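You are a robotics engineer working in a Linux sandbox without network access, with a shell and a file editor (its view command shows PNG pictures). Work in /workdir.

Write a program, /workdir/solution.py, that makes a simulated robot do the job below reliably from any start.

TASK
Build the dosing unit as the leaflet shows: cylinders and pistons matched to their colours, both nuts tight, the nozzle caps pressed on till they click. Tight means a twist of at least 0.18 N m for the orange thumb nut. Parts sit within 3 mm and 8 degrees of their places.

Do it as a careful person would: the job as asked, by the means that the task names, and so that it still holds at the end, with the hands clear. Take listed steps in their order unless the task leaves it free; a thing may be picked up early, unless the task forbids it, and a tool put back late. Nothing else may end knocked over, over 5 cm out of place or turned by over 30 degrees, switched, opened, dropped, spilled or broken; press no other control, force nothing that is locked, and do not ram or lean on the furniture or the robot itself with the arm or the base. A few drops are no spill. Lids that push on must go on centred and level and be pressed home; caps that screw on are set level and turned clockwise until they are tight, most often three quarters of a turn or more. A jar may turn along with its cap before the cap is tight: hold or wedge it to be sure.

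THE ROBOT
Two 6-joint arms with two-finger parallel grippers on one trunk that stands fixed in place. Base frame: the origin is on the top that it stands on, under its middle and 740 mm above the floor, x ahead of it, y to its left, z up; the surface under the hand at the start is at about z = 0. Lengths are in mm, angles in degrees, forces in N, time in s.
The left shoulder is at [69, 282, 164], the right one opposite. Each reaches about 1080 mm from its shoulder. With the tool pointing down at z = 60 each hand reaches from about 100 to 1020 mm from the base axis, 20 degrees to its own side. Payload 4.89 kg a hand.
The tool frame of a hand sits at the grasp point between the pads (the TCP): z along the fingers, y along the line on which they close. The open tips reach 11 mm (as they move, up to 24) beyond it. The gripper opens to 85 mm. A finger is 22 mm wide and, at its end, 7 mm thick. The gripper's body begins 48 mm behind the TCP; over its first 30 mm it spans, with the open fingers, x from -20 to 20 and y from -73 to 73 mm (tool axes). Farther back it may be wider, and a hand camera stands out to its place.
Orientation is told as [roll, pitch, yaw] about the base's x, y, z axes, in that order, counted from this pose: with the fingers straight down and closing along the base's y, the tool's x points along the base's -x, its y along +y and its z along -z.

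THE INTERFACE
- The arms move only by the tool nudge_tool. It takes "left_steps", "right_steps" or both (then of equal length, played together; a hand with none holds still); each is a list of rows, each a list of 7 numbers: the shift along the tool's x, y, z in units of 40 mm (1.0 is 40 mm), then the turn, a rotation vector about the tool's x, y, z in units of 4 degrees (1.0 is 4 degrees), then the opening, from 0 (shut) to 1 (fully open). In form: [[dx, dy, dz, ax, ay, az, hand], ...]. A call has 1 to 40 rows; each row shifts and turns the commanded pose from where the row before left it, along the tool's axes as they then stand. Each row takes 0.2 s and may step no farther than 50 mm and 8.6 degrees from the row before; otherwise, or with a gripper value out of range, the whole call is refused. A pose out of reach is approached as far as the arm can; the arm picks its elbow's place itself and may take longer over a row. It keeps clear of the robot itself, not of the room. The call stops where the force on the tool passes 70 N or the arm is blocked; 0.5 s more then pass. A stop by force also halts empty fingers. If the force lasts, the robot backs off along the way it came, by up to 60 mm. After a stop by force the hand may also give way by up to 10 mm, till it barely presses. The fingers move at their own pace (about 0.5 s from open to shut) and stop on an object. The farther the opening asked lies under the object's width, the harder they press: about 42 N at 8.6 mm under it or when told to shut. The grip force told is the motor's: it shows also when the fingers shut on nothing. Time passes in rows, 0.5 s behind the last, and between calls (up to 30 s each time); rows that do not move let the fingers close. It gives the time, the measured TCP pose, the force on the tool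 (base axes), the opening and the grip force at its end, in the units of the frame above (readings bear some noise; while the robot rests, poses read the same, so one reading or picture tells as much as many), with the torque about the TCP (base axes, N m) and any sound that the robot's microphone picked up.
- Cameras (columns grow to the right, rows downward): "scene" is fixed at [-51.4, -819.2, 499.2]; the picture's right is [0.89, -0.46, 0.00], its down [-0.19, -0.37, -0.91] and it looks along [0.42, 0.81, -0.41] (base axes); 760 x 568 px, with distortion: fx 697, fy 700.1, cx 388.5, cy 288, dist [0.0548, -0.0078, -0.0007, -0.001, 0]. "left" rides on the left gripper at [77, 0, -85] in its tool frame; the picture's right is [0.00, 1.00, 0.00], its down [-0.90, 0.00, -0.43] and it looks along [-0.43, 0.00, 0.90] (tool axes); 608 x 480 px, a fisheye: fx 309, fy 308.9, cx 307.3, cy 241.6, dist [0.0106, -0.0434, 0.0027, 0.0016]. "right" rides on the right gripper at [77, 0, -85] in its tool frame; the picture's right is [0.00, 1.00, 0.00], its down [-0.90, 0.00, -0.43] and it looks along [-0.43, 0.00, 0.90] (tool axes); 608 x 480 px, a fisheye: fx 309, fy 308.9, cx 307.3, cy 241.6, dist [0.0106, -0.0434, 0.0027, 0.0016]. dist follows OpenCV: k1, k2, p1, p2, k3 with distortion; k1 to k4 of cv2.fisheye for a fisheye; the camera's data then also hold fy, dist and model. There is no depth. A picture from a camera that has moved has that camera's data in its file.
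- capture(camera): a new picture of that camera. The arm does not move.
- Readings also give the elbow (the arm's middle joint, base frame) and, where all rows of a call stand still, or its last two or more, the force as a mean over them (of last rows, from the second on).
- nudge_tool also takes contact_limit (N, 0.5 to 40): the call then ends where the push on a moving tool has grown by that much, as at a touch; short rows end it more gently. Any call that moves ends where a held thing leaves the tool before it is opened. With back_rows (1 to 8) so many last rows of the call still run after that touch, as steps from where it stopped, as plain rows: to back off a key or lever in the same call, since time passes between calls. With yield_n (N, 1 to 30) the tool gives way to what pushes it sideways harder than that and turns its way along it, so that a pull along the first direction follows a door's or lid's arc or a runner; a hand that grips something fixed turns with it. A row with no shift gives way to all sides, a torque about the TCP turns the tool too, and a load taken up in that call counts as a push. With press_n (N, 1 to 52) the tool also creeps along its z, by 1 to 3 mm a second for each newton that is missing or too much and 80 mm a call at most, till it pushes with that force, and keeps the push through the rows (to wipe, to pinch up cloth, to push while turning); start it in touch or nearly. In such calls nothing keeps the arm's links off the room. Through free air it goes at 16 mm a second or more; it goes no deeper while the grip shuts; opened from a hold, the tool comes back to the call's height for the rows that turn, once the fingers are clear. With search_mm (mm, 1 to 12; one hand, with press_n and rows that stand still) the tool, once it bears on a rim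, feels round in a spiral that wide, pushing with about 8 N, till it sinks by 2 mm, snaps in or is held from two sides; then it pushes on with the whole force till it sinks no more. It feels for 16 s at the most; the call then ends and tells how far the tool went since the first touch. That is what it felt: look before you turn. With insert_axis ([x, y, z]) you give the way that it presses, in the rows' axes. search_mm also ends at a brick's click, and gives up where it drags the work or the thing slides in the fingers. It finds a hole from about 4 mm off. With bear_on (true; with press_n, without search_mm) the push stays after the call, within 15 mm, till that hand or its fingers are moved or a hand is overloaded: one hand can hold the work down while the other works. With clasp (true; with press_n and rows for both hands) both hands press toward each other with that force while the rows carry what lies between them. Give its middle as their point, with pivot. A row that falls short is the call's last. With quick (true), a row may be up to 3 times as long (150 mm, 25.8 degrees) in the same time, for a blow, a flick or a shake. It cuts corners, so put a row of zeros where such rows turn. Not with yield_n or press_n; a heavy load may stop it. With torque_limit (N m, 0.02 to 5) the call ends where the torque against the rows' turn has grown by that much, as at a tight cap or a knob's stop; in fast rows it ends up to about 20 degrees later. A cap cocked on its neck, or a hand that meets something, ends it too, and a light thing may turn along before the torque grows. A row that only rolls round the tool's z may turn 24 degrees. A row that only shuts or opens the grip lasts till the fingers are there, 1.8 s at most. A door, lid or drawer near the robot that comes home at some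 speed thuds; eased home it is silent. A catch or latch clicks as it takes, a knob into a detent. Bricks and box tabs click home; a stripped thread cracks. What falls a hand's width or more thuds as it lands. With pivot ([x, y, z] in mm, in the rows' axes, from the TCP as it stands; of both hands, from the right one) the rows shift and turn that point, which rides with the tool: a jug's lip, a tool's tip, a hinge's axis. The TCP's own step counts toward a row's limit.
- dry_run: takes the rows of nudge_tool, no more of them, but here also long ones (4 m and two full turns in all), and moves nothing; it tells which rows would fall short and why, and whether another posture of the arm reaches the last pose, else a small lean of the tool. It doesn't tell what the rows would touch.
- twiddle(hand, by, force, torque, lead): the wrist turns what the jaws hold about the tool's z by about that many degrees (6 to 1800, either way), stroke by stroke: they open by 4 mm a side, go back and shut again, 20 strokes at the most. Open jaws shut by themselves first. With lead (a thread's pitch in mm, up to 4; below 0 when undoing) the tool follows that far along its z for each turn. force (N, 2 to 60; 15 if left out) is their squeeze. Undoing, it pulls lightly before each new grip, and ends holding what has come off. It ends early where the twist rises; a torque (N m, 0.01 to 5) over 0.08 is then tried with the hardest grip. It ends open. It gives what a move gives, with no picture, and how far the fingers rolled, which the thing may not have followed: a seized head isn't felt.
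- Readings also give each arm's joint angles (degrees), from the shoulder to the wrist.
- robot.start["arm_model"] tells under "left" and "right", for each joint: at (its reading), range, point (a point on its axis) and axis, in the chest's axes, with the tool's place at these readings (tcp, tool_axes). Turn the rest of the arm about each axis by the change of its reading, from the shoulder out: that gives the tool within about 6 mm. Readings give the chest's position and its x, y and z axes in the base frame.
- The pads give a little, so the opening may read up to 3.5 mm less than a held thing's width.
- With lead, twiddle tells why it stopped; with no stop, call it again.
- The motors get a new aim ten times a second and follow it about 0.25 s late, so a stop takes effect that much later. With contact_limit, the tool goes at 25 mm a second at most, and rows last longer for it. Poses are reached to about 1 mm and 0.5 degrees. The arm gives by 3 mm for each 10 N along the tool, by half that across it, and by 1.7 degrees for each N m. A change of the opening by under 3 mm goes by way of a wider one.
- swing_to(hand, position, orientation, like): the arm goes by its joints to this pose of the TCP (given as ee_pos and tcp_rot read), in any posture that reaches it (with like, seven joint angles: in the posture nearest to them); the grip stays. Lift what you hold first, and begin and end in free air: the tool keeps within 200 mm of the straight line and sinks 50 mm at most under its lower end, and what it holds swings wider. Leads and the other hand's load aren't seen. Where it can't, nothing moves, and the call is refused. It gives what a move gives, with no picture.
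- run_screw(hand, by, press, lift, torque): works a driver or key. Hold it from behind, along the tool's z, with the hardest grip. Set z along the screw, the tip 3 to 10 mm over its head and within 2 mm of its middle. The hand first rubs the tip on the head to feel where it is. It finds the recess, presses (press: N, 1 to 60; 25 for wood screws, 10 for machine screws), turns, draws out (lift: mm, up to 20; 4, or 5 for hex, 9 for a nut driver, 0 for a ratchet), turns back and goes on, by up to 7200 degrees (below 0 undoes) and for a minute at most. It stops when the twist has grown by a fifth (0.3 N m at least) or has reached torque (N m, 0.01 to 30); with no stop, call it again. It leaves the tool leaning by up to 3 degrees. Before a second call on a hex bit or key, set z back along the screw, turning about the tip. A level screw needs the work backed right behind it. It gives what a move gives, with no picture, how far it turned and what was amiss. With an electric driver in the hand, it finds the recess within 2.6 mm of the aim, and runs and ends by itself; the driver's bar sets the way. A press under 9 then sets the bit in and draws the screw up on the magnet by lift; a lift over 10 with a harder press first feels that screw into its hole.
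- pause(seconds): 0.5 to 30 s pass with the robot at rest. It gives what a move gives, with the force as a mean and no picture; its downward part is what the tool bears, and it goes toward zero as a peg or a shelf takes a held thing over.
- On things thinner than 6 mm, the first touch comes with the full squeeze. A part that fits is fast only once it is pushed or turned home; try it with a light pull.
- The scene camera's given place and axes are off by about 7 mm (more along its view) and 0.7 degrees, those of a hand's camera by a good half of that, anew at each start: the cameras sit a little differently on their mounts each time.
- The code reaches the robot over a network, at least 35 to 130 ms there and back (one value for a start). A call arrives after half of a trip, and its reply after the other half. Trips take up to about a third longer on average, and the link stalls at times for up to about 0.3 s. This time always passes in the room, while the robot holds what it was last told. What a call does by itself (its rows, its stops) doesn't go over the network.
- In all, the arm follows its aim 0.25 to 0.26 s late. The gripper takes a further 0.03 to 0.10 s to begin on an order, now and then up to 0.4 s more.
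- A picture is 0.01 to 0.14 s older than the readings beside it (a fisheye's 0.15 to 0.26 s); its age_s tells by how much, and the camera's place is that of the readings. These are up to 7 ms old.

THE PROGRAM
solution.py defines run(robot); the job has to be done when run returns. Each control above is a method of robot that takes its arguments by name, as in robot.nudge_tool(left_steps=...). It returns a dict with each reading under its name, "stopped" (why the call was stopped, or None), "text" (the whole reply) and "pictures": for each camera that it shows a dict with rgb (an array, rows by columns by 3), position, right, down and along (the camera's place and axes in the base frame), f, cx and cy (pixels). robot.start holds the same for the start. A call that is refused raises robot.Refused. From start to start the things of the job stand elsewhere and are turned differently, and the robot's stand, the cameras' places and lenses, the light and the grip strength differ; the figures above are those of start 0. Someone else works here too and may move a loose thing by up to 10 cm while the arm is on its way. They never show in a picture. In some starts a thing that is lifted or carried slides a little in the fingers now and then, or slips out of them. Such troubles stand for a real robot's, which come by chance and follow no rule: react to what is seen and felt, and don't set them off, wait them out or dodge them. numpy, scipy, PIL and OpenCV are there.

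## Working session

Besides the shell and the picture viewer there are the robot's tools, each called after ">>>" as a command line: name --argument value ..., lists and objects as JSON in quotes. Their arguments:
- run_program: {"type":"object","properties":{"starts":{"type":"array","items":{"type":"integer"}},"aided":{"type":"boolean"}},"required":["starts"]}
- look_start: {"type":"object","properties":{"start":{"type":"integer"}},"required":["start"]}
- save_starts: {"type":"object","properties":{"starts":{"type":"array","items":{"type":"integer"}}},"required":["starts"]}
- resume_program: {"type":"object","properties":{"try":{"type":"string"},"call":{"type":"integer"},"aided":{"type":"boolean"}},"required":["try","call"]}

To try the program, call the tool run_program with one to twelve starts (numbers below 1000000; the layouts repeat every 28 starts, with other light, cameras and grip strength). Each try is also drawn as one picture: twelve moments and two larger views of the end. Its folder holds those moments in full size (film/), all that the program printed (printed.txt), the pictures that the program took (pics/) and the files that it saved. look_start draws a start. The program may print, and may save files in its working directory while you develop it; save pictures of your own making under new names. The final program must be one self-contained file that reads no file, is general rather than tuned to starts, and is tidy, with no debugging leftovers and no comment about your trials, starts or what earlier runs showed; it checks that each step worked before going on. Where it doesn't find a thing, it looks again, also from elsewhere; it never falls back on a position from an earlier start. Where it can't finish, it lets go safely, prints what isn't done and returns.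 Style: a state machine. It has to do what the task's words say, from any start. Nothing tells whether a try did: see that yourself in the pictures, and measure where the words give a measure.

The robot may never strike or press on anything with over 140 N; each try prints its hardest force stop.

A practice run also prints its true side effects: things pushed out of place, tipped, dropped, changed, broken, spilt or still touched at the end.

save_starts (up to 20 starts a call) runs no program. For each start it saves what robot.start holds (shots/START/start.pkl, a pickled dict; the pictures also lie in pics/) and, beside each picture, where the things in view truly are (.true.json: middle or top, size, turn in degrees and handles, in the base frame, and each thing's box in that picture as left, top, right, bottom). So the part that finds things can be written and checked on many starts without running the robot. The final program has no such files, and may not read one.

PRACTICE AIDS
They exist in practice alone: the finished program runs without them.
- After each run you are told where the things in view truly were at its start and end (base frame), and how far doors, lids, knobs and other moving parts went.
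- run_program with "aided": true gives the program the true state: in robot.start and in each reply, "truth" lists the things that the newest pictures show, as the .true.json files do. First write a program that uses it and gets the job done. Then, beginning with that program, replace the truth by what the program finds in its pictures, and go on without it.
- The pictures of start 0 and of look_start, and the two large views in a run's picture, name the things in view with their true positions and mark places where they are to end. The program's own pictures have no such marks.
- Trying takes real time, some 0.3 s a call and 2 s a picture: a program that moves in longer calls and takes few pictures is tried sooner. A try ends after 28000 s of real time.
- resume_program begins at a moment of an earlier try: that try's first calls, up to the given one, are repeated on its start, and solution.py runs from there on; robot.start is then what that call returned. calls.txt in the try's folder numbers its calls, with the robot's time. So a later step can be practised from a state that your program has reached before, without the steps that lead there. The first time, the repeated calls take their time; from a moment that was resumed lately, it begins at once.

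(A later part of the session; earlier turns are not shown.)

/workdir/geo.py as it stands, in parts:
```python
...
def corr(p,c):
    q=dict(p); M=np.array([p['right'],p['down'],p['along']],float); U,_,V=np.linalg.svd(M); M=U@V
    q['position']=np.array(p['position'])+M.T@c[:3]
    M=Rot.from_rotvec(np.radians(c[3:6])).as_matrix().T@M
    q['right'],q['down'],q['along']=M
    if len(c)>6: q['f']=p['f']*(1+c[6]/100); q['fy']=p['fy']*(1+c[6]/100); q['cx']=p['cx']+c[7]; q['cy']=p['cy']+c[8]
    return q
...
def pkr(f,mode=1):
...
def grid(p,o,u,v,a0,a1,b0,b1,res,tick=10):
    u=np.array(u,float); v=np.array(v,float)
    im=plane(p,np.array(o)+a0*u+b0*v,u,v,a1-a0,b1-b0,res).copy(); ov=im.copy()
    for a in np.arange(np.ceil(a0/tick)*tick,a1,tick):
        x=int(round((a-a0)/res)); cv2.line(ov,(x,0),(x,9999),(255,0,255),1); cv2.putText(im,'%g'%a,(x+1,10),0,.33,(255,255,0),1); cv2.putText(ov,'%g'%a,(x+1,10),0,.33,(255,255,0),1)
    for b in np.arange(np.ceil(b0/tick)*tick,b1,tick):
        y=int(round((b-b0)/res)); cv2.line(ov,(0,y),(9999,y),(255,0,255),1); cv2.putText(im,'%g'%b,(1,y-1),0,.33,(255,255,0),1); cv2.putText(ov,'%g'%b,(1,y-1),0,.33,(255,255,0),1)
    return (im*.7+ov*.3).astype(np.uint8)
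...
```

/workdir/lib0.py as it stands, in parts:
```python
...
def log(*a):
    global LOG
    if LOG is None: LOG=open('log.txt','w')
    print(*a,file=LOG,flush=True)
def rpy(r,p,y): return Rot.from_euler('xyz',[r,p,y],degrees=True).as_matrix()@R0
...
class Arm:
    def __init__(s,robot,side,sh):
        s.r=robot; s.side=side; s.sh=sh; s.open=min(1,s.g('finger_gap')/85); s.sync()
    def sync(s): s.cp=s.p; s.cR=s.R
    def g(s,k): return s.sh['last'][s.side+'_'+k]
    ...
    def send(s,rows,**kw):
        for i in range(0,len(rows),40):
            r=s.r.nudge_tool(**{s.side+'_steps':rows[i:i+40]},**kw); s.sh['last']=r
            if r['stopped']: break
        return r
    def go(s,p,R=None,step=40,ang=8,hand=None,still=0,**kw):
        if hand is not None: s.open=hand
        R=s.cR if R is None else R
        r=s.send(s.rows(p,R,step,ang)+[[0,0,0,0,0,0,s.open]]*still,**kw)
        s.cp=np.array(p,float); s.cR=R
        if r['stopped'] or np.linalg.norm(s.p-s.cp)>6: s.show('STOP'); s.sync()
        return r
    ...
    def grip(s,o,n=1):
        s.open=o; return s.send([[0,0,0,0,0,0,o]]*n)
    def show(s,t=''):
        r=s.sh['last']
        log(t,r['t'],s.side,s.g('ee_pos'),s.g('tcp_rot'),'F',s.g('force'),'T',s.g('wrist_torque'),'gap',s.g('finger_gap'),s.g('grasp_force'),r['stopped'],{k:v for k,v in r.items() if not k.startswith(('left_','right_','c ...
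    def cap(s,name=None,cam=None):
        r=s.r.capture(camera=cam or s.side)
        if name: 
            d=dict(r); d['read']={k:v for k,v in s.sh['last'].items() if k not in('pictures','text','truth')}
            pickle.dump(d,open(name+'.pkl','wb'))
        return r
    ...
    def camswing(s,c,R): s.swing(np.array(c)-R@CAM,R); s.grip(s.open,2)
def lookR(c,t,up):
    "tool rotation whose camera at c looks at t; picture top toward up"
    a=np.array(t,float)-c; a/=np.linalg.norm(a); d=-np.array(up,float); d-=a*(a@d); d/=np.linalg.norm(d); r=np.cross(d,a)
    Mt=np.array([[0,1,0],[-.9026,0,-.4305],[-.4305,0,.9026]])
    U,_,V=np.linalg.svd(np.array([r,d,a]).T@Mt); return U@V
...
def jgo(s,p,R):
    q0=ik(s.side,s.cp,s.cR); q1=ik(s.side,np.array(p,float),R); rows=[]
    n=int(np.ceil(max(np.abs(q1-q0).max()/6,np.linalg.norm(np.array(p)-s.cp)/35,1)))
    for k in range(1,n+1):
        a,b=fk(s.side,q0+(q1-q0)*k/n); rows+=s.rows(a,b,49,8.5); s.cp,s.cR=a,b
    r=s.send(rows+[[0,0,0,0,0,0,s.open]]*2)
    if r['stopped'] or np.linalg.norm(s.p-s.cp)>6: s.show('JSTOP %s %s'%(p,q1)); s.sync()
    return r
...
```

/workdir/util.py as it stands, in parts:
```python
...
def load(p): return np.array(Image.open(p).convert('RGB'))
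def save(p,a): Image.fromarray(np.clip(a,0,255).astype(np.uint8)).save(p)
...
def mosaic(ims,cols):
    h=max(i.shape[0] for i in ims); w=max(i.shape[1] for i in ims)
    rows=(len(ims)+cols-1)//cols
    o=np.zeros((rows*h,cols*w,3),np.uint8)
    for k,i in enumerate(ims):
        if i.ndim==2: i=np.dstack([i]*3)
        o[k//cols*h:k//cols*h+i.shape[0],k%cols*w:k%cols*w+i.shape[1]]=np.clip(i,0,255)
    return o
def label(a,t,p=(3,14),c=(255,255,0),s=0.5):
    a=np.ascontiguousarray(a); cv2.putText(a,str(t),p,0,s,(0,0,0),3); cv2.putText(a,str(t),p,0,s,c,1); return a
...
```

>>> run_program --starts '[0]'

```text
start 0: the program ran to its end; ended at 273 s after 180 calls; force stops 0; side effects: none; picture: runs/009_start0/film.png
truly, at the start (base frame, mm): red pump cylinder middle [413.0, 143.0, 28.0], turned 10.0 degrees; red piston middle [464.0, -208.0, 36.0], turned -49.0 degrees; filling nozzle middle [470.0, 68.0, 8.0], turned -32.0 degrees; green pump cylinder middle [452.0, 236.0, 28.0], turned -98.0 degrees; green piston middle [460.0, -323.0, 36.0], turned -48.0 degrees; filling nozzle middle [508.0, -222.0, 8.0], turned -155.0 degrees; yellow pump cylinder middle [361.0, 113.0, 28.0], turned 168.0 degrees; yellow piston middle [319.0, -96.0, 36.0], turned -144.0 degrees; filling nozzle middle [527.0, -12.0, 8.0], turned 11.0 degrees; black drive bar middle [261.0, -53.0, 16.0], turned -94.0 degrees; purple nozzle cap middle [212.0, -337.0, 8.0], turned -159.0 degrees; purple nozzle cap middle [514.0, -382.0, 8.0], turned -43.0 degrees; purple nozzle cap middle [259.0, -194.0, 8.0], turned -135.0 degrees; orange thumb nut middle [271.0, 162.0, 9.0], turned 87.0 degrees; orange thumb nut middle [339.0, 227.0, 9.0], turned -152.0 degrees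; leaflet middle [636.0, -110.0, 133.0], turned -90.0 degrees
truly, at the end (base frame, mm): red pump cylinder middle [426.0, -55.0, 40.0], turned -78.0 degrees; red piston middle [426.0, -55.0, 58.0], turned 40.0 degrees; filling nozzle middle [470.0, 68.0, 8.0], turned -32.0 degrees; green pump cylinder middle [425.0, -111.0, 40.0], turned 173.0 degrees; green piston middle [425.0, -111.0, 58.0], turned 42.0 degrees; filling nozzle middle [508.0, -222.0, 8.0], turned -155.0 degrees; yellow pump cylinder middle [425.0, -163.0, 40.0], turned 33.0 degrees; yellow piston middle [425.0, -163.0, 58.0], turned -54.0 degrees; filling nozzle middle [527.0, -12.0, 8.0], turned 11.0 degrees; black drive bar middle [261.0, -53.0, 16.0], turned -94.0 degrees; purple nozzle cap middle [212.0, -337.0, 8.0], turned -159.0 degrees; purple nozzle cap middle [514.0, -382.0, 8.0], turned -43.0 degrees; purple nozzle cap middle [259.0, -194.0, 8.0], turned -135.0 degrees; orange thumb nut middle [271.0, 162.0, 9.0], turned 87.0 degrees; orange thumb nut middle [339.0, 227.0, 9.0], turned -152.0 degrees; grey bar rest middle [261.0, -53.0, 6.0], turned -94.0 degrees
```

```bash
cd /workdir; d=$(ls -d runs/* | tail -1); echo $d; cut -c1-260 $d/log.txt | grep -v -e lifted -e ^open
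```

```text
runs/009_start0
grip 8.8 right [449.8, -121.1, 329.4] [0.0, 0.0, 0.0] F [-0.3, 0.3, -0.2] T [0.02, 0.03, 0.01] gap 24.9 0.2 None {}
grip 12.5 right [450.0, -120.3, 330.9] [0.2, 0.0, 89.8] F [0.2, -0.6, 0.3] T [0.02, -0.02, -0.03] gap 24.9 0.1 None {}
grip 14.4 right [450.0, -120.3, 330.9] [0.2, 0.0, 89.8] F [0.5, 0.1, -0.7] T [-0.02, -0.01, -0.01] gap 85.4 0.1 None {}
grip 16.5 right [450.0, -120.3, 330.8] [0.2, 0.0, 89.8] F [-0.4, -1.5, -0.2] T [-0.01, 0.04, 0.01] gap 0.1 28.2 None {}
grip 18.4 right [449.9, -120.3, 330.7] [0.2, 0.0, 89.8] F [0.0, -0.9, 0.6] T [0.01, -0.01, 0.0] gap 46.9 0.2 None {}
STOP 28.8 right [150.0, -149.5, 23.9] [0.2, 0.0, 89.8] F [0.7, 0.4, 0.5] T [-0.03, 0.01, -0.01] gap 0.1 30.9 stopped in row 10 (right hand): the force on the tool changed by as much as was asked; the commanded pose now lies on the row's line, as far along as t
table 28.8 right [150.0, -149.5, 23.9] [0.2, 0.0, 89.8] F [0.7, 0.4, 0.5] T [-0.03, 0.01, -0.01] gap 0.1 30.9 stopped in row 10 (right hand): the force on the tool changed by as much as was asked; the commanded pose now lies on the row's line, as far along as 
STOP 34.7 right [149.9, -149.6, 24.2] [0.2, 0.0, 89.8] F [0.1, 0.6, 1.1] T [-0.01, 0.0, 0.0] gap 20.7 0.0 stopped in row 11 (right hand): the force on the tool changed by as much as was asked; the commanded pose now lies on the row's line, as far along as the 
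table 34.7 right [149.9, -149.6, 24.2] [0.2, 0.0, 89.8] F [0.1, 0.6, 1.1] T [-0.01, 0.0, 0.0] gap 20.7 0.0 stopped in row 11 (right hand): the force on the tool changed by as much as was asked; the commanded pose now lies on the row's line, as far along as the
STOP 40.8 right [150.1, -150.3, 22.8] [0.1, -0.1, 89.8] F [-0.2, 0.2, 0.3] T [-0.01, -0.03, -0.01] gap 38.0 0.1 stopped in row 11 (right hand): the force on the tool changed by as much as was asked; the commanded pose now lies on the row's line, as far along a
table 40.8 right [150.1, -150.3, 22.8] [0.1, -0.1, 89.8] F [-0.2, 0.2, 0.3] T [-0.01, -0.03, -0.01] gap 38.0 0.1 stopped in row 11 (right hand): the force on the tool changed by as much as was asked; the commanded pose now lies on the row's line, as far along 
settle0 50.8 left [361.0, 113.0, 62.4] [0.0, -0.2, 45.0] F [-0.1, -0.4, 0.9] T [-0.02, 0.0, -0.01] gap 42.9 0.1 None {}
closed 52.4 left [361.0, 112.9, 62.5] [-0.1, -0.2, 45.0] F [-0.1, -0.2, -0.3] T [0.01, -0.04, -0.04] gap 29.7 42.3 None {}
settle5 70.2 left [426.1, -164.3, 95.6] [-0.2, -0.1, -90.0] F [-0.7, -0.6, -1.8] T [-0.02, -0.02, 0.02] gap 29.0 41.4 None {}
STOP 73.8 left [425.7, -164.4, 76.3] [-0.1, 0.2, -90.0] F [-0.6, -0.1, 0.7] T [-0.02, 0.04, 0.0] gap 29.0 42.4 stopped in row 13 (left hand): the force on the tool changed by as much as was asked; the commanded pose now lies on the row's line, as far along as 
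down 73.8 left [425.7, -164.4, 76.3] [-0.1, 0.2, -90.0] F [-0.6, -0.1, 0.7] T [-0.02, 0.04, 0.0] gap 29.0 42.4 stopped in row 13 (left hand): the force on the tool changed by as much as was asked; the commanded pose now lies on the row's line, as far along as 
settle5 95.1 left [452.6, 236.4, 61.7] [-0.1, -0.1, -0.2] F [1.4, 1.2, 0.5] T [-0.04, -0.03, -0.03] gap 43.0 0.1 None {}
closed 96.7 left [452.6, 236.5, 60.9] [-0.1, -0.1, -0.2] F [0.4, 0.7, -0.4] T [0.0, 0.0, -0.03] gap 29.6 41.7 None {}
settle5 114.1 left [425.7, -108.6, 95.1] [0.1, -0.2, -89.9] F [0.6, -1.2, -2.2] T [0.0, 0.0, 0.0] gap 29.6 42.0 None {}
down 117.5 left [425.2, -110.0, 72.9] [0.0, -0.2, -89.8] F [-1.6, 0.2, 6.1] T [0.04, 0.12, 0.01] gap 29.6 41.4 None {}
settle5 137.4 left [413.7, 144.6, 61.2] [0.0, -0.2, 0.0] F [-0.1, 0.0, -0.1] T [-0.01, -0.02, 0.0] gap 42.3 0.0 None {}
closed 139.0 left [413.9, 144.5, 61.5] [0.0, -0.2, 0.0] F [-0.3, 0.7, 0.9] T [0.03, 0.01, 0.0] gap 29.0 41.5 None {}
settle5 151.6 left [424.9, -54.6, 95.6] [0.0, 0.0, -90.0] F [0.6, 0.8, -1.3] T [-0.03, -0.02, 0.04] gap 29.0 42.9 None {}
STOP 155.3 left [425.0, -55.8, 75.2] [0.1, -0.4, -90.0] F [0.7, -3.7, 0.6] T [-0.16, 0.01, 0.0] gap 29.0 41.6 stopped in row 13 (left hand): the force on the tool changed by as much as was asked; the commanded pose now lies on the row's line, as far along as t
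down 155.3 left [425.0, -55.8, 75.2] [0.1, -0.4, -90.0] F [0.7, -3.7, 0.6] T [-0.16, 0.01, 0.0] gap 29.0 41.6 stopped in row 13 (left hand): the force on the tool changed by as much as was asked; the commanded pose now lies on the row's line, as far along as t
settle5 170.9 right [318.7, -95.9, 72.4] [-0.2, 0.3, 0.1] F [-0.6, 0.0, 0.4] T [0.0, -0.01, -0.01] gap 34.1 0.0 None {}
closed 172.0 right [318.7, -96.0, 72.6] [-0.3, 0.3, 0.1] F [-0.1, -0.1, 0.0] T [0.01, -0.03, 0.05] gap 21.8 41.9 None {}
settle5 185.3 right [425.6, -163.1, 147.4] [0.3, 0.2, 89.8] F [0.9, -0.2, 0.2] T [0.03, -0.04, 0.01] gap 21.8 41.7 None {}
STOP 192.2 right [425.0, -163.6, 94.7] [0.3, 0.2, 89.8] F [-0.4, -0.9, 1.0] T [0.02, -0.03, 0.0] gap 21.8 41.8 stopped in row 31 (right hand): the force on the tool changed by as much as was asked; the commanded pose now lies on the row's line, as far along as
down 192.2 right [425.0, -163.6, 94.7] [0.3, 0.2, 89.8] F [-0.4, -0.9, 1.0] T [0.02, -0.03, 0.0] gap 21.8 41.8 stopped in row 31 (right hand): the force on the tool changed by as much as was asked; the commanded pose now lies on the row's line, as far along as
settle5 206.8 right [460.6, -322.4, 73.0] [-0.1, 0.0, 0.1] F [0.5, -0.5, 0.2] T [0.01, -0.04, 0.04] gap 34.2 0.1 None {}
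closed 207.9 right [460.7, -322.4, 73.1] [-0.1, 0.0, 0.1] F [-0.4, 0.1, 0.8] T [0.02, 0.01, 0.0] gap 22.0 41.8 None {}
settle0 225.2 right [425.0, -110.0, 147.4] [-0.1, -0.1, 90.3] F [-0.1, 0.0, -1.1] T [0.0, 0.05, 0.01] gap 22.0 41.8 None {}
STOP 232.0 right [425.0, -110.4, 95.1] [0.0, -0.1, 90.3] F [-0.5, 0.2, 0.7] T [0.0, 0.04, 0.01] gap 22.0 42.7 stopped in row 31 (right hand): the force on the tool changed by as much as was asked; the commanded pose now lies on the row's line, as far along as 
down 232.0 right [425.0, -110.4, 95.1] [0.0, -0.1, 90.3] F [-0.5, 0.2, 0.7] T [0.0, 0.04, 0.01] gap 22.0 42.7 stopped in row 31 (right hand): the force on the tool changed by as much as was asked; the commanded pose now lies on the row's line, as far along as 
settle5 246.8 right [463.6, -207.6, 73.7] [-0.2, 0.0, 0.0] F [0.7, 0.6, -0.4] T [0.02, 0.03, -0.03] gap 34.3 0.0 None {}
closed 247.9 right [463.6, -207.6, 73.8] [-0.2, 0.0, 0.0] F [0.2, -0.3, -0.9] T [0.01, 0.01, 0.02] gap 21.8 42.2 None {}
settle5 259.9 right [425.7, -55.6, 148.7] [0.0, 0.1, 89.9] F [0.3, 1.4, -1.6] T [-0.01, 0.02, 0.02] gap 21.8 41.4 None {}
STOP 266.8 right [425.7, -55.3, 95.6] [0.0, 0.1, 90.0] F [-0.1, -0.9, 1.6] T [0.01, 0.04, 0.03] gap 21.8 41.7 stopped in row 31 (right hand): the force on the tool changed by as much as was asked; the commanded pose now lies on the row's line, as far along as 
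down 266.8 right [425.7, -55.3, 95.6] [0.0, 0.1, 90.0] F [-0.1, -0.9, 1.6] T [0.01, 0.04, 0.03] gap 21.8 41.7 stopped in row 31 (right hand): the force on the tool changed by as much as was asked; the commanded pose now lies on the row's line, as far along as 
292.2661967277527
```

```bash
cd /workdir; cat > t7.py <<'E'
from geo import *
c=np.load('cal007_m1.npy'); C={'right':c[:6],'left':c[6:]}
def P(n,run='009'):
    p=pkr(glob.glob(f'runs/{run}*/{n}.pkl')[0]); return corr(p,C[p['side']])
if __name__=='__main__':
  ims=[]
  for k in range(5):
    p=P(f's{k}'); t=np.array(p['read']['right_ee_pos'])
    ims.append(grid(p,t,[1,0,0],[0,0,-1],-125 if k==0 else -85,60 if k==0 else 85,-230,35,.3,20))
  save('v/a.png',mosaic([ims[i] for i in (0,1,2,3,4)],3))
  save('v/b.png',mosaic([label(P(n)['rgb'].copy(),n) for n in ['cylg_h','cylg_p','cylg_t','cyl_o','pisg_h','pisg_t','pis_o','pis_s','done3']],3))
E
python3 t7.py
```

```text
(no output)
```

View /workdir/v/a.png

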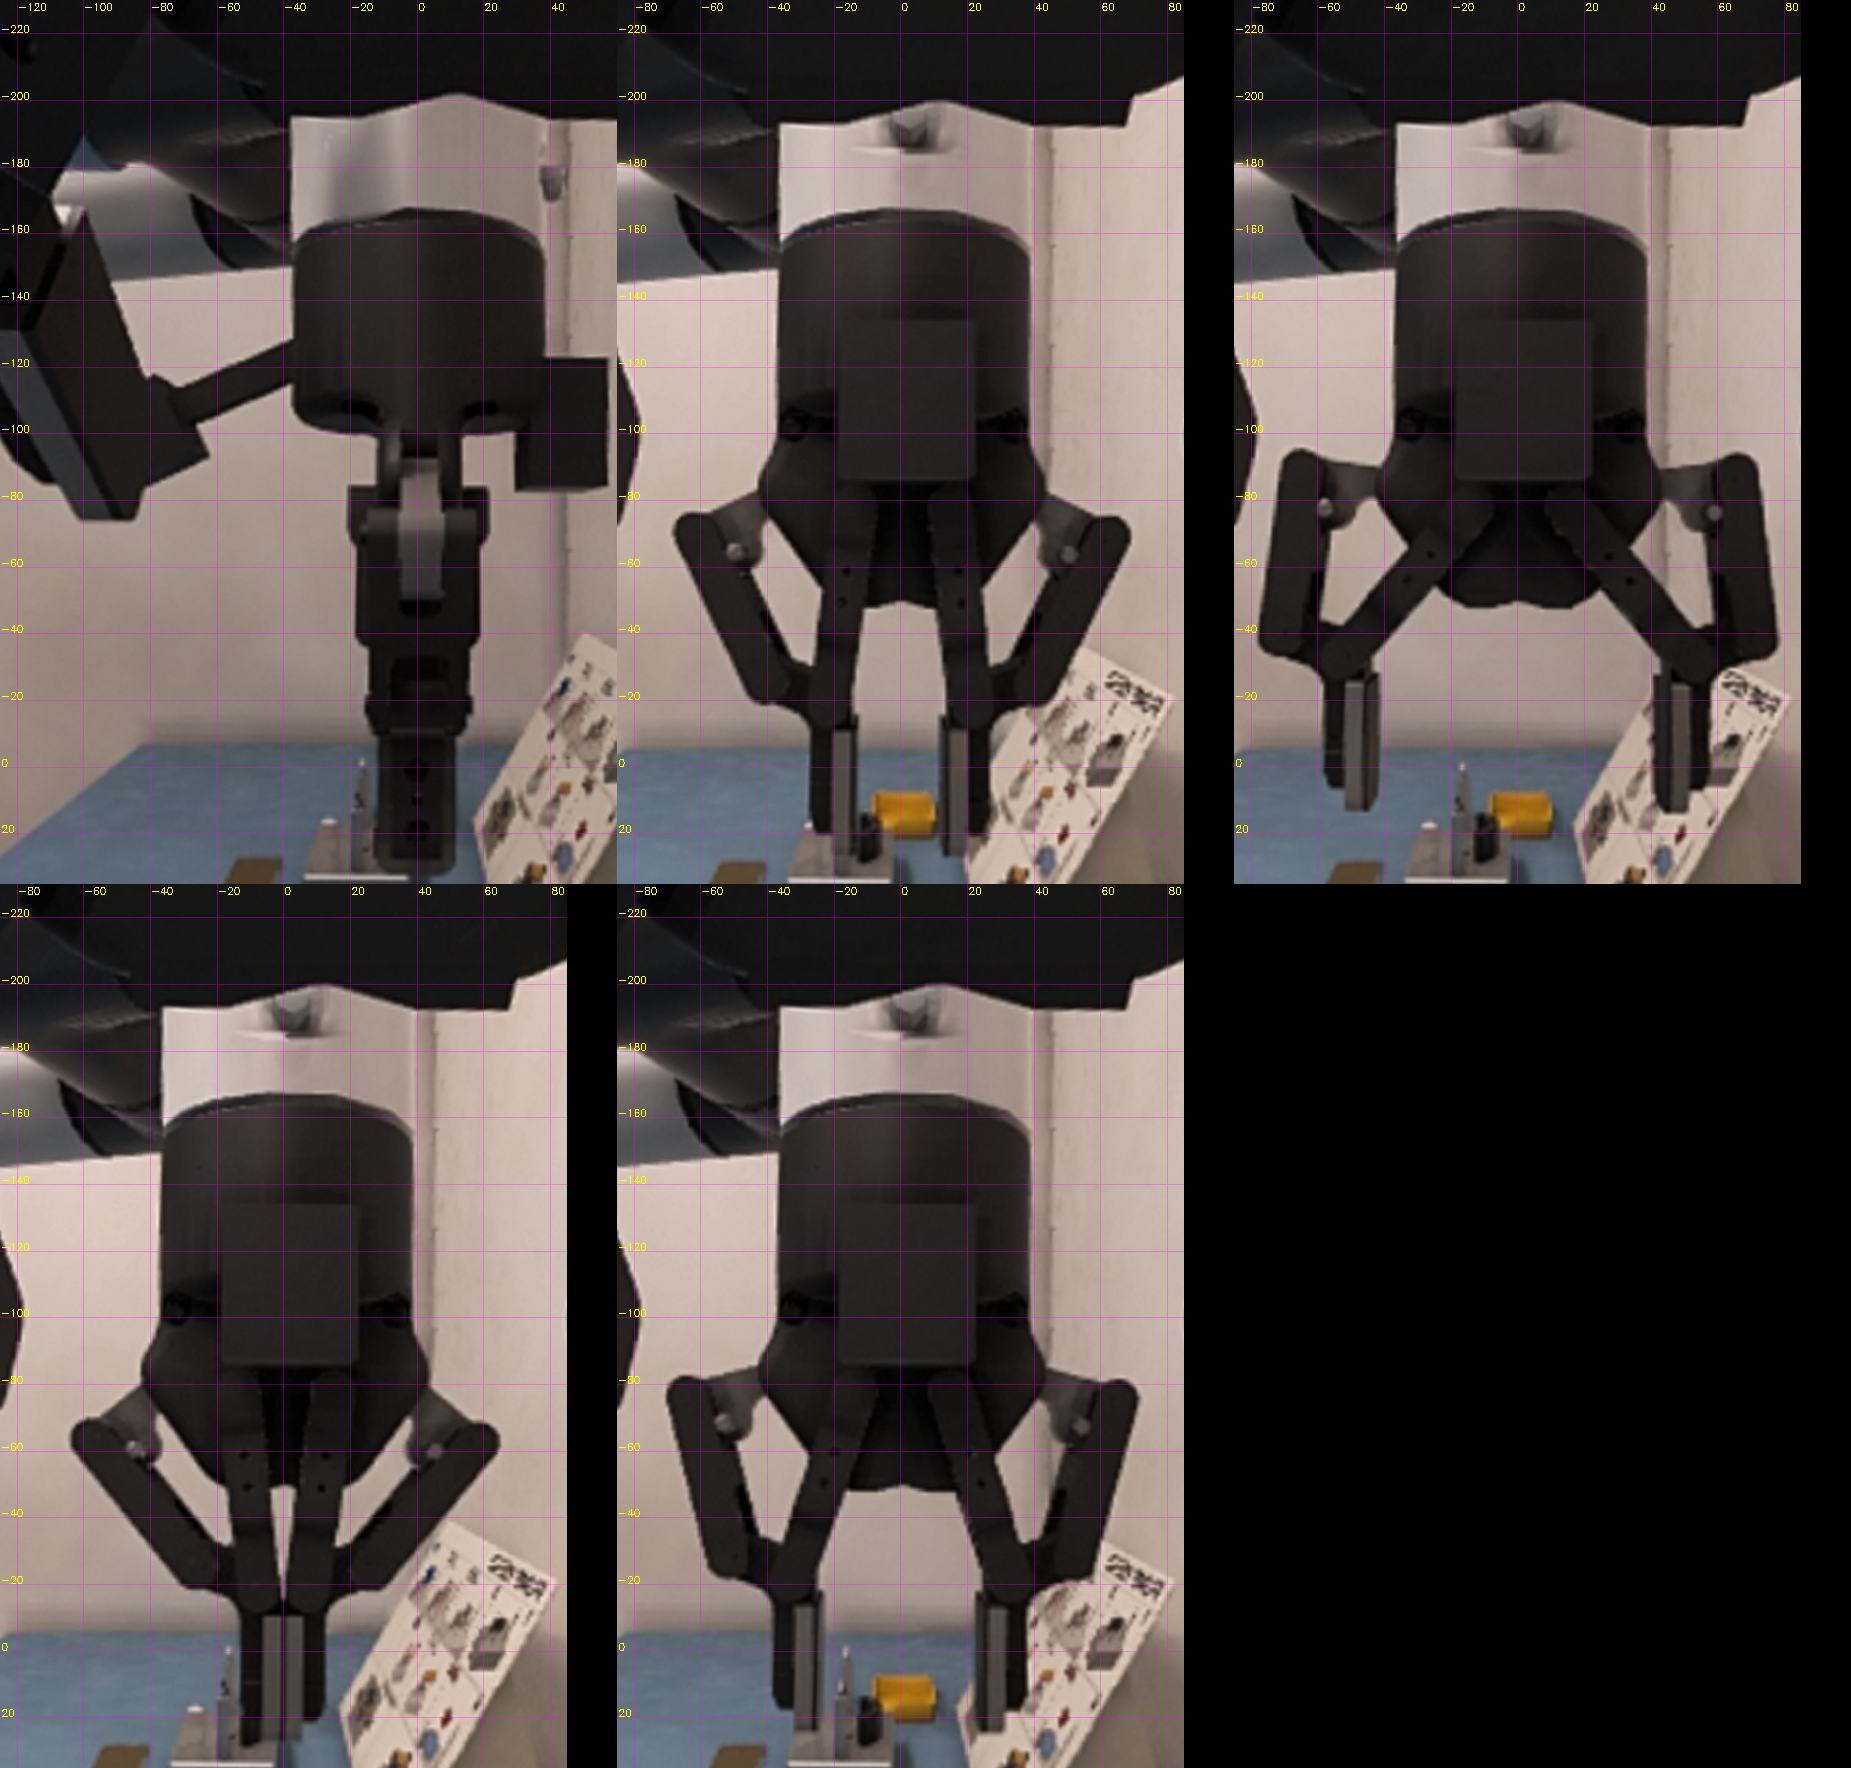

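View /workdir/v/b.png

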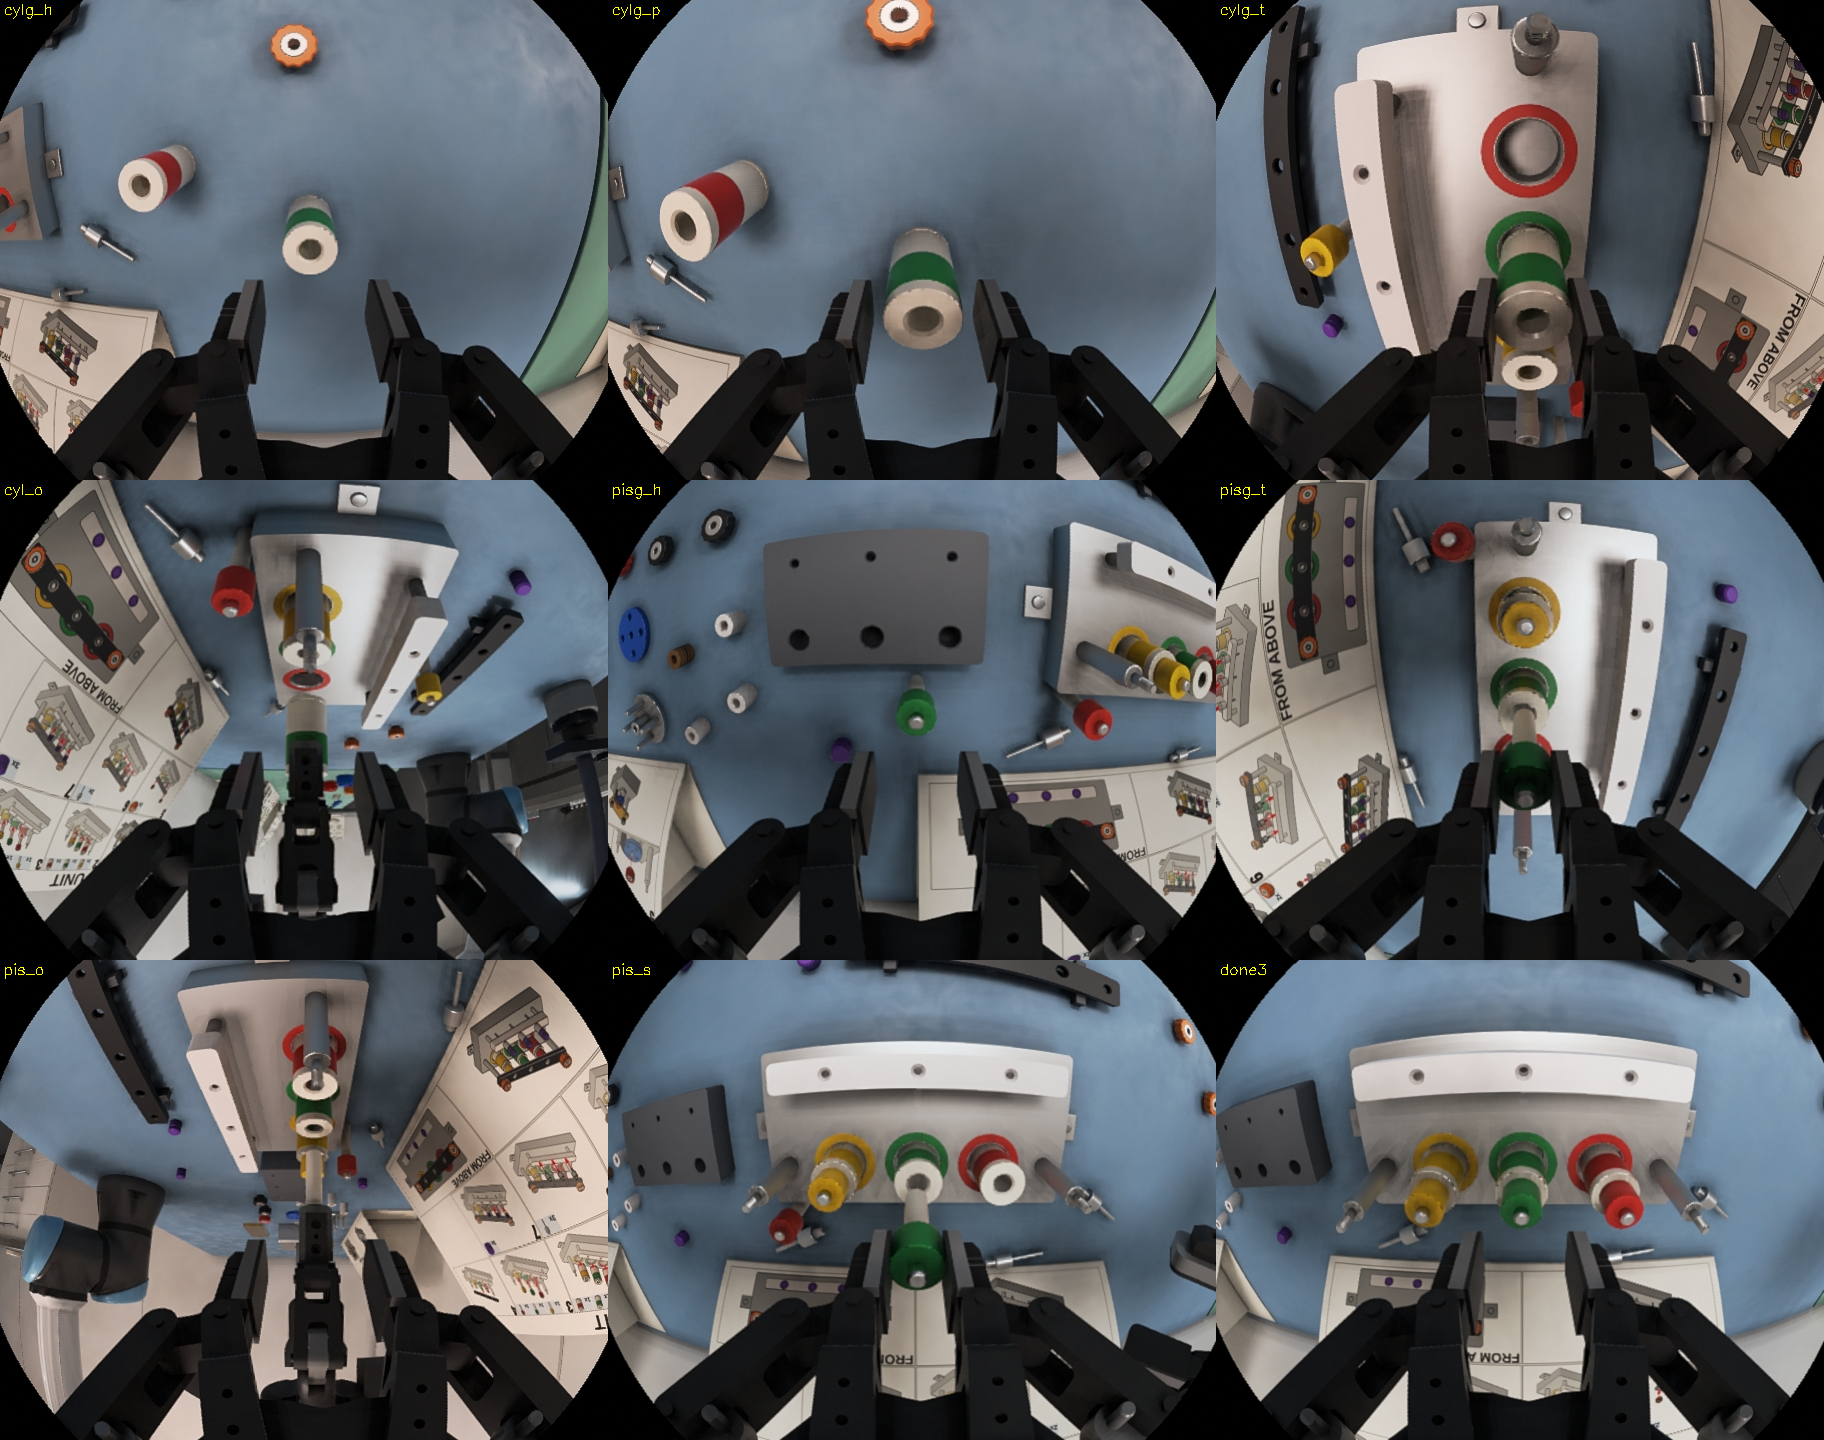

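```bash
cd /workdir; python3 - <<'E'
s=open('lib0.py').read()
s=s.replace("s.g('grasp_force'),r['stopped'],","s.g('grasp_force'),(r['stopped'] or '')[:95],").replace("s.show('STOP'); s.sync()","s.sync()")
s+='''
def settle(a,p,tol=.3,R=None):
    p=np.array(p,float); es=[]
    for i in range(6):
        e=a.p-p; es.append(e.round(1).tolist())
        if np.hypot(*e[:2])<tol: break
        a.go(a.cp-e*[1,1,0])
    log('settle',es)
def pick(a,xy,z,o,yaw,name,zs=200):
    a.open=o; a.jgo([*xy,zs],rpy(0,0,yaw)); a.go([*xy,z+60],still=2); a.cap(name+'_h'); a.go([*xy,z],step=10,still=1); settle(a,[*xy,z]); a.cap(name+'_p')
    a.grip(0,1); a.show('closed'); a.go([*xy,zs],step=20)
'''
open('lib0.py','w').write(s)
E
cat lib0.py > solution.py; cat >> solution.py <<'E'
def run(robot):
    t0=time.time()
    sh={'last':robot.pause(seconds=.5)}
    L=Arm(robot,'left',sh); A=Arm(robot,'right',sh)
    A.go(A.cp+[0,0,50])
    pick(A,(261,-53),30,.5,86,'bar')
    A.jgo([425,-110,200],rpy(0,0,90)); A.go([425,-110,128],step=15,still=2); settle(A,[425,-110,128]); A.cap('bar_t')
    A.go([*A.cp[:2],100],step=2,contact_limit=10); A.show('down'); A.grip(.45); A.go(A.cp+[0,0,60],still=2); A.cap('bar_d'); A.jgo([350,-330,250],rpy(0,0,0))
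    for n,xy,y in [('1',(271,162),-12),('2',(339,227),-208)]:
        pick(L,xy,27,.5,0,'nut'+n)
        L.jgo([425,y,200],rpy(0,0,0)); L.go([425,y,27+103+6],step=15,still=2); settle(L,[425,y,136]); L.cap('nut%s_t'%n)
        L.go([*L.cp[:2],118],step=1.5,contact_limit=6); L.show('down'); L.cap('nut%s_d'%n)
        for i in range(5):
            r=robot.twiddle(hand='left',by=360 if n=='1' else 1800,force=15,torque=.3,lead=1.0); sh['last']=r; L.show('twiddle'); L.sync(); L.open=L.g('finger_gap')/85
            if i==0: log(r['text'][-600:])
            L.cap('nut%s_w%d'%(n,i))
            if 'tight' in r['text'] or 'rose' in r['text'] or r['stopped']: break
        L.go(L.cp+[0,0,70])
    log(time.time()-t0)
E
```

```text
(no output)
```

>>> resume_program --try "009_start0" --call 180

```text
start 0: the program ran to its end; ended at 621 s after 78 calls; force stops 0; side effects: none; picture: runs/010_start0/film.png
truly, at the start (base frame, mm): red pump cylinder middle [413.0, 143.0, 28.0], turned 10.0 degrees; red piston middle [464.0, -208.0, 36.0], turned -49.0 degrees; filling nozzle middle [470.0, 68.0, 8.0], turned -32.0 degrees; green pump cylinder middle [452.0, 236.0, 28.0], turned -98.0 degrees; green piston middle [460.0, -323.0, 36.0], turned -48.0 degrees; filling nozzle middle [508.0, -222.0, 8.0], turned -155.0 degrees; yellow pump cylinder middle [361.0, 113.0, 28.0], turned 168.0 degrees; yellow piston middle [319.0, -96.0, 36.0], turned -144.0 degrees; filling nozzle middle [527.0, -12.0, 8.0], turned 11.0 degrees; black drive bar middle [261.0, -53.0, 16.0], turned -94.0 degrees; purple nozzle cap middle [212.0, -337.0, 8.0], turned -159.0 degrees; purple nozzle cap middle [514.0, -382.0, 8.0], turned -43.0 degrees; purple nozzle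 cap middle [259.0, -194.0, 8.0], turned -135.0 degrees; orange thumb nut middle [271.0, 162.0, 9.0], turned 87.0 degrees; orange thumb nut middle [339.0, 227.0, 9.0], turned -152.0 degrees; leaflet middle [636.0, -110.0, 133.0], turned -90.0 degrees
truly, at the end (base frame, mm): red pump cylinder middle [426.0, -55.0, 40.0], turned -78.0 degrees; red piston middle [425.0, -56.0, 58.0], turned 40.0 degrees; filling nozzle middle [470.0, 68.0, 8.0], turned -32.0 degrees; green pump cylinder middle [425.0, -111.0, 40.0], turned 173.0 degrees; green piston middle [425.0, -111.0, 58.0], turned 42.0 degrees; filling nozzle middle [508.0, -222.0, 8.0], turned -155.0 degrees; yellow pump cylinder middle [425.0, -163.0, 40.0], turned 33.0 degrees; yellow piston middle [425.0, -163.0, 58.0], turned -54.0 degrees; filling nozzle middle [527.0, -12.0, 8.0], turned 11.0 degrees; black drive bar middle [425.0, -110.0, 91.0], turned -90.0 degrees; purple nozzle cap middle [212.0, -337.0, 8.0], turned -159.0 degrees; purple nozzle cap middle [514.0, -382.0, 8.0], turned -43.0 degrees; purple nozzle cap middle [259.0, -194.0, 8.0], turned -135.0 degrees; orange thumb nut middle [425.0, -12.0, 105.0], turned 86.0 degrees; orange thumb nut middle [425.0, -208.0, 104.0], turned -180.0 degrees; grey parts block middle [397.0, -350.0, 14.0], turned -90.0 degrees
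```

```bash
cd /workdir; d=$(ls -d runs/* | tail -1); echo $d; cut -c1-420 $d/log.txt | grep -v -e ^right_ -e ^chest
```

```text
runs/010_start0
settle [[-0.4, -0.2, 0.4], [0.3, 0.5, -0.5], [0.0, -0.2, -0.5]]
closed 285.1 right [261.1, -53.1, 29.5] [-0.1, -0.1, 86.0] F [0.6, 0.6, 0.4] T [-0.02, 0.03, 0.01] gap 26.0 41.8  {}
settle [[0.1, -0.2, 0.2]]
down 295.3 right [424.8, -109.6, 104.3] [-0.3, 0.0, 89.9] F [0.0, 0.0, 1.4] T [0.08, 0.02, 0.06] gap 26.0 41.6 stopped in row 14 (right hand): the force on the tool changed by as much as was asked; the comm {'stopped in row 14 (right hand)': "the force on the tool changed by as much as was asked; the commanded pose now lies on the row's line, as far along as the tool got"}
settle [[-0.6, 0.2, -0.5], [0.8, -0.4, -0.8], [-0.2, 0.1, -0.5]]
closed 312.2 left [270.8, 162.1, 26.6] [0.1, 0.1, 0.0] F [-0.2, -0.4, 1.3] T [-0.02, -0.01, 0.0] gap 28.0 41.7  {}
settle [[-1.0, 1.5, -0.4], [0.2, -0.5, -0.3], [0.2, -0.4, -0.3], [0.2, -0.4, -0.4], [0.2, -0.4, -0.4], [-0.2, 0.6, 0.6]]
down 326.1 left [425.2, -12.0, 126.9] [0.2, 0.1, 0.0] F [-0.5, -0.6, 1.3] T [0.03, 0.02, -0.03] gap 28.0 41.5 stopped in row 8 (left hand): the force on the tool changed by as much as was asked; the comman {'stopped in row 8 (left hand)': "the force on the tool changed by as much as was asked; the commanded pose now lies on the row's line, as far along as the tool got"}
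twiddle 344.5 left [424.7, -12.0, 126.1] [0.4, 0.0, 180.0] F [-0.3, -0.7, -0.6] T [0.02, -0.03, -0.05] gap 41.5 0.0  {'fingers rolled': 360.0, 'strokes': 3}
5]
left_finger_gap: 41.5
left_grasp_force: 0.0
left_joint angles: [36.0, 15.6, 0.0, 106.0, 121.8, 89.7, -144.0]
left_elbow: [147.5, 346.1, 574.3]
fingers rolled: 360.0
strokes: 3
twiddle 371.3 left [425.0, -12.0, 125.5] [0.0, 0.0, 180.0] F [-0.7, 0.3, -0.6] T [-0.06, 0.0, -0.01] gap 41.5 0.1  {'fingers rolled': 360.0, 'strokes': 3}
twiddle 397.8 left [425.0, -12.1, 124.7] [-0.2, -0.2, 180.0] F [-0.5, -0.2, 0.0] T [0.0, 0.0, 0.02] gap 41.5 0.0  {'fingers rolled': 360.0, 'strokes': 3}
twiddle 424.6 left [425.1, -12.0, 123.6] [0.0, 0.1, -179.7] F [0.0, 0.0, -0.3] T [0.01, 0.0, 0.02] gap 41.5 0.0  {'fingers rolled': 360.0, 'strokes': 3}
twiddle 450.8 left [425.1, -11.9, 122.7] [0.4, 0.3, -180.0] F [-0.3, 0.1, 0.9] T [0.04, 0.02, -0.04] gap 41.5 0.1  {'fingers rolled': 360.0, 'strokes': 3}
settle [[-0.5, 0.4, 1.2], [-0.5, 0.4, 1.3], [0.4, -0.3, 1.2], [0.4, -0.3, 1.2], [-0.4, 0.1, 0.3], [-0.1, -0.1, 0.8]]
closed 467.0 left [338.9, 226.9, 27.7] [0.2, 0.0, 0.1] F [-0.6, -0.4, -1.0] T [0.01, 0.02, -0.01] gap 28.2 42.0  {}
settle [[0.2, -0.9, -2.1], [-0.4, 0.3, -1.9], [0.4, 0.1, -2.1], [-0.8, -0.4, -0.8], [0.5, 0.1, -1.5], [0.5, 0.1, -1.4]]
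down 481.8 left [424.9, -207.9, 128.3] [0.1, 0.0, 0.1] F [0.1, -0.1, 0.2] T [-0.03, -0.02, -0.01] gap 28.2 42.2 stopped in row 6 (left hand): the force on the tool changed by as much as was asked; the comman {'stopped in row 6 (left hand)': "the force on the tool changed by as much as was asked; the commanded pose now lies on the row's line, as far along as the tool got"}
twiddle 543.1 left [425.7, -208.0, 125.9] [0.6, 0.6, 160.3] F [0.2, 0.6, -0.7] T [-0.01, 0.0, 0.0] gap 41.7 0.2  {'fingers rolled': 1100.0, 'strokes': 7}
0]
left_finger_gap: 41.7
left_grasp_force: 0.2
left_joint angles: [49.1, 35.4, 0.0, 76.1, 112.3, 89.8, -150.6]
left_elbow: [217.0, 229.7, 508.5]
fingers rolled: 1100.0
strokes: 7
twiddle 619.6 left [424.8, -208.1, 124.9] [-0.2, -0.3, -142.5] F [0.0, 0.7, 0.3] T [0.01, -0.03, 0.0] gap 41.7 0.0 the twist at the wrist rose to the torque asked for {'fingers rolled': 1031.0, 'strokes': 8}
446.2091164588928
```

```bash
cd /workdir; cat lib0.py > solution.py; cat >> solution.py <<'E'
Z=np.array([0,0,1.])
def tilted(u,th):
    th=np.radians(th); z=u*np.sin(th)-Z*np.cos(th); x=u*np.cos(th)+Z*np.sin(th); return np.array([x,np.cross(z,x),z]).T
def hd(a): return np.array([np.cos(np.radians(a)),np.sin(np.radians(a)),0])
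def run(robot):
    t0=time.time()
    sh={'last':robot.start}
    L=Arm(robot,'left',sh); A=Arm(robot,'right',sh)
    u=hd(58); b=np.array([470,68,8.])-12.5*u
    pick(L,b[:2],26,.32,58-180+180,'noz')
    L.cap('noz_l')
    u=hd(-120); b=np.array([200,60,8.])
    L.jgo([200,60,200],rpy(0,0,60)); L.go([200,60,32],step=20); L.go([200,60,24],step=1,contact_limit=4); L.show('lay'); L.grip(.32); L.go([200,60,120],still=2); r=L.cap('laid'); log([t for t in r['truth'] if 'filling' in t['name']])
    t=min([t for t in r['truth'] if 'filling' in t['name']],key=lambda t:np.linalg.norm(t['centre']-b))
    u=hd(t['yaw']+90); b=np.array(t['centre'])-12.5*u
    R=tilted(u,45); g=np.array([-6.4,0,19.4]); p=b-R@g
    L.jgo(p+[0,0,90],R); L.cap('n45_h'); L.go(p,step=10,still=1); settle(L,p); L.cap('n45_p'); L.grip(0); L.show('closed'); L.go(p+[0,0,170],step=20,still=2); L.cap('n45_l')
    R=tilted(-hd(-30),-45); h=np.array([357,-56,64.]); p=h+[0,0,42+6]-R@g
    L.jgo(p+[0,0,70],R); L.go(p,step=15,still=1); settle(L,p); L.cap('n45_t')
    c=np.array([330,-270,160.]); A.camswing(c,lookR(c,(357,-56,90),(0,0,-1))); A.cap('n45_o')
    L.go(L.cp-[0,0,31],step=1.5,contact_limit=5); L.show('down'); A.cap('n45_o2')
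    L.go(p); 
    for off in [(1.5,0),(0,2.2),(-3,0)]:
        L.go(p+[*off,0]); settle(L,p+[*off,0]); L.go(L.cp-[0,0,14],step=1.5,contact_limit=4); L.show('down %s'%(off,))
        if L.p[2]>p[2]-10:
            r=L.send([[0,0,0,0,0,0,0]]*3,press_n=8,search_mm=4,insert_axis=[float(v) for v in L.R.T@-Z]); L.sync(); L.show('search'); log(L.p-p); A.cap('n45_s%d'%int(off[1]))
        L.go([*L.cp[:2],p[2]],step=5)
    L.go(p); settle(L,p); L.go(L.cp-[0,0,29],step=1.5,contact_limit=5); L.show('down'); L.grip(.35); L.show('open'); L.go(L.cp-50*R[:,2],still=2); L.cap('n45_d'); A.cap('n45_o3')
    L.go(L.cp+[0,0,80]); L.jgo([350,250,300],rpy(0,0,0))
    A.go(A.cp+[0,0,60]); pick(A,(259,-194),26.5,.33,0,'cap')
    p=np.array([357,-56,89+26.5+5]); A.jgo([357,-56,200],rpy(0,0,0)); A.go(p,step=15,still=1); settle(A,p); A.cap('cap_t')
    A.go(A.cp-[0,0,18],step=1,contact_limit=4); A.show('touch')
    for i in range(12):
        A.go(A.cp-[0,0,1.5],still=2); A.show('press')
        if A.g('force')[2]>40: break
    A.go(A.p+[0,0,1.5],still=3); A.show('pull')
    A.grip(.35); A.go(A.cp+[0,0,50],still=2); r=A.cap('cap_d'); log([t for t in r['truth'] if 'nozzle' in t['name']])
    log(time.time()-t0)
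E
```

```text
(no output)
```

>>> run_program --starts '[0]' --aided true

```text
start 0: the program ran to its end; ended at 183 s after 112 calls; force stops 0; side effects: none; picture: runs/011_start0/film.png
truly, at the start (base frame, mm): red pump cylinder middle [413.0, 143.0, 28.0], turned 10.0 degrees; red piston middle [464.0, -208.0, 36.0], turned -49.0 degrees; filling nozzle middle [470.0, 68.0, 8.0], turned -32.0 degrees; green pump cylinder middle [452.0, 236.0, 28.0], turned -98.0 degrees; green piston middle [460.0, -323.0, 36.0], turned -48.0 degrees; filling nozzle middle [508.0, -222.0, 8.0], turned -155.0 degrees; yellow pump cylinder middle [361.0, 113.0, 28.0], turned 168.0 degrees; yellow piston middle [319.0, -96.0, 36.0], turned -144.0 degrees; filling nozzle middle [527.0, -12.0, 8.0], turned 11.0 degrees; black drive bar middle [261.0, -53.0, 16.0], turned -94.0 degrees; purple nozzle cap middle [212.0, -337.0, 8.0], turned -159.0 degrees; purple nozzle cap middle [514.0, -382.0, 8.0], turned -43.0 degrees; purple nozzle cap middle [259.0, -194.0, 8.0], turned -135.0 degrees; orange thumb nut middle [271.0, 162.0, 9.0], turned 87.0 degrees; orange thumb nut middle [339.0, 227.0, 9.0], turned -152.0 degrees; leaflet middle [636.0, -110.0, 133.0], turned -90.0 degrees
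truly, at the end (base frame, mm): red pump cylinder middle [413.0, 143.0, 28.0], turned 10.0 degrees; red piston middle [464.0, -208.0, 36.0], turned -49.0 degrees; filling nozzle middle [357.0, -56.0, 62.0], turned 25.0 degrees; green pump cylinder middle [452.0, 236.0, 28.0], turned -98.0 degrees; green piston middle [460.0, -323.0, 36.0], turned -48.0 degrees; filling nozzle middle [508.0, -222.0, 8.0], turned -155.0 degrees; yellow pump cylinder middle [361.0, 113.0, 28.0], turned 168.0 degrees; yellow piston middle [319.0, -96.0, 36.0], turned -144.0 degrees; filling nozzle middle [527.0, -12.0, 8.0], turned 11.0 degrees; black drive bar middle [261.0, -53.0, 16.0], turned -94.0 degrees; purple nozzle cap middle [212.0, -337.0, 8.0], turned -159.0 degrees; purple nozzle cap middle [514.0, -382.0, 8.0], turned -43.0 degrees; purple nozzle cap middle [358.0, -56.0, 91.0], turned -135.0 degrees; orange thumb nut middle [271.0, 162.0, 9.0], turned 87.0 degrees; orange thumb nut middle [339.0, 227.0, 9.0], turned -152.0 degrees; grey bar rest middle [261.0, -53.0, 6.0], turned -94.0 degrees
```

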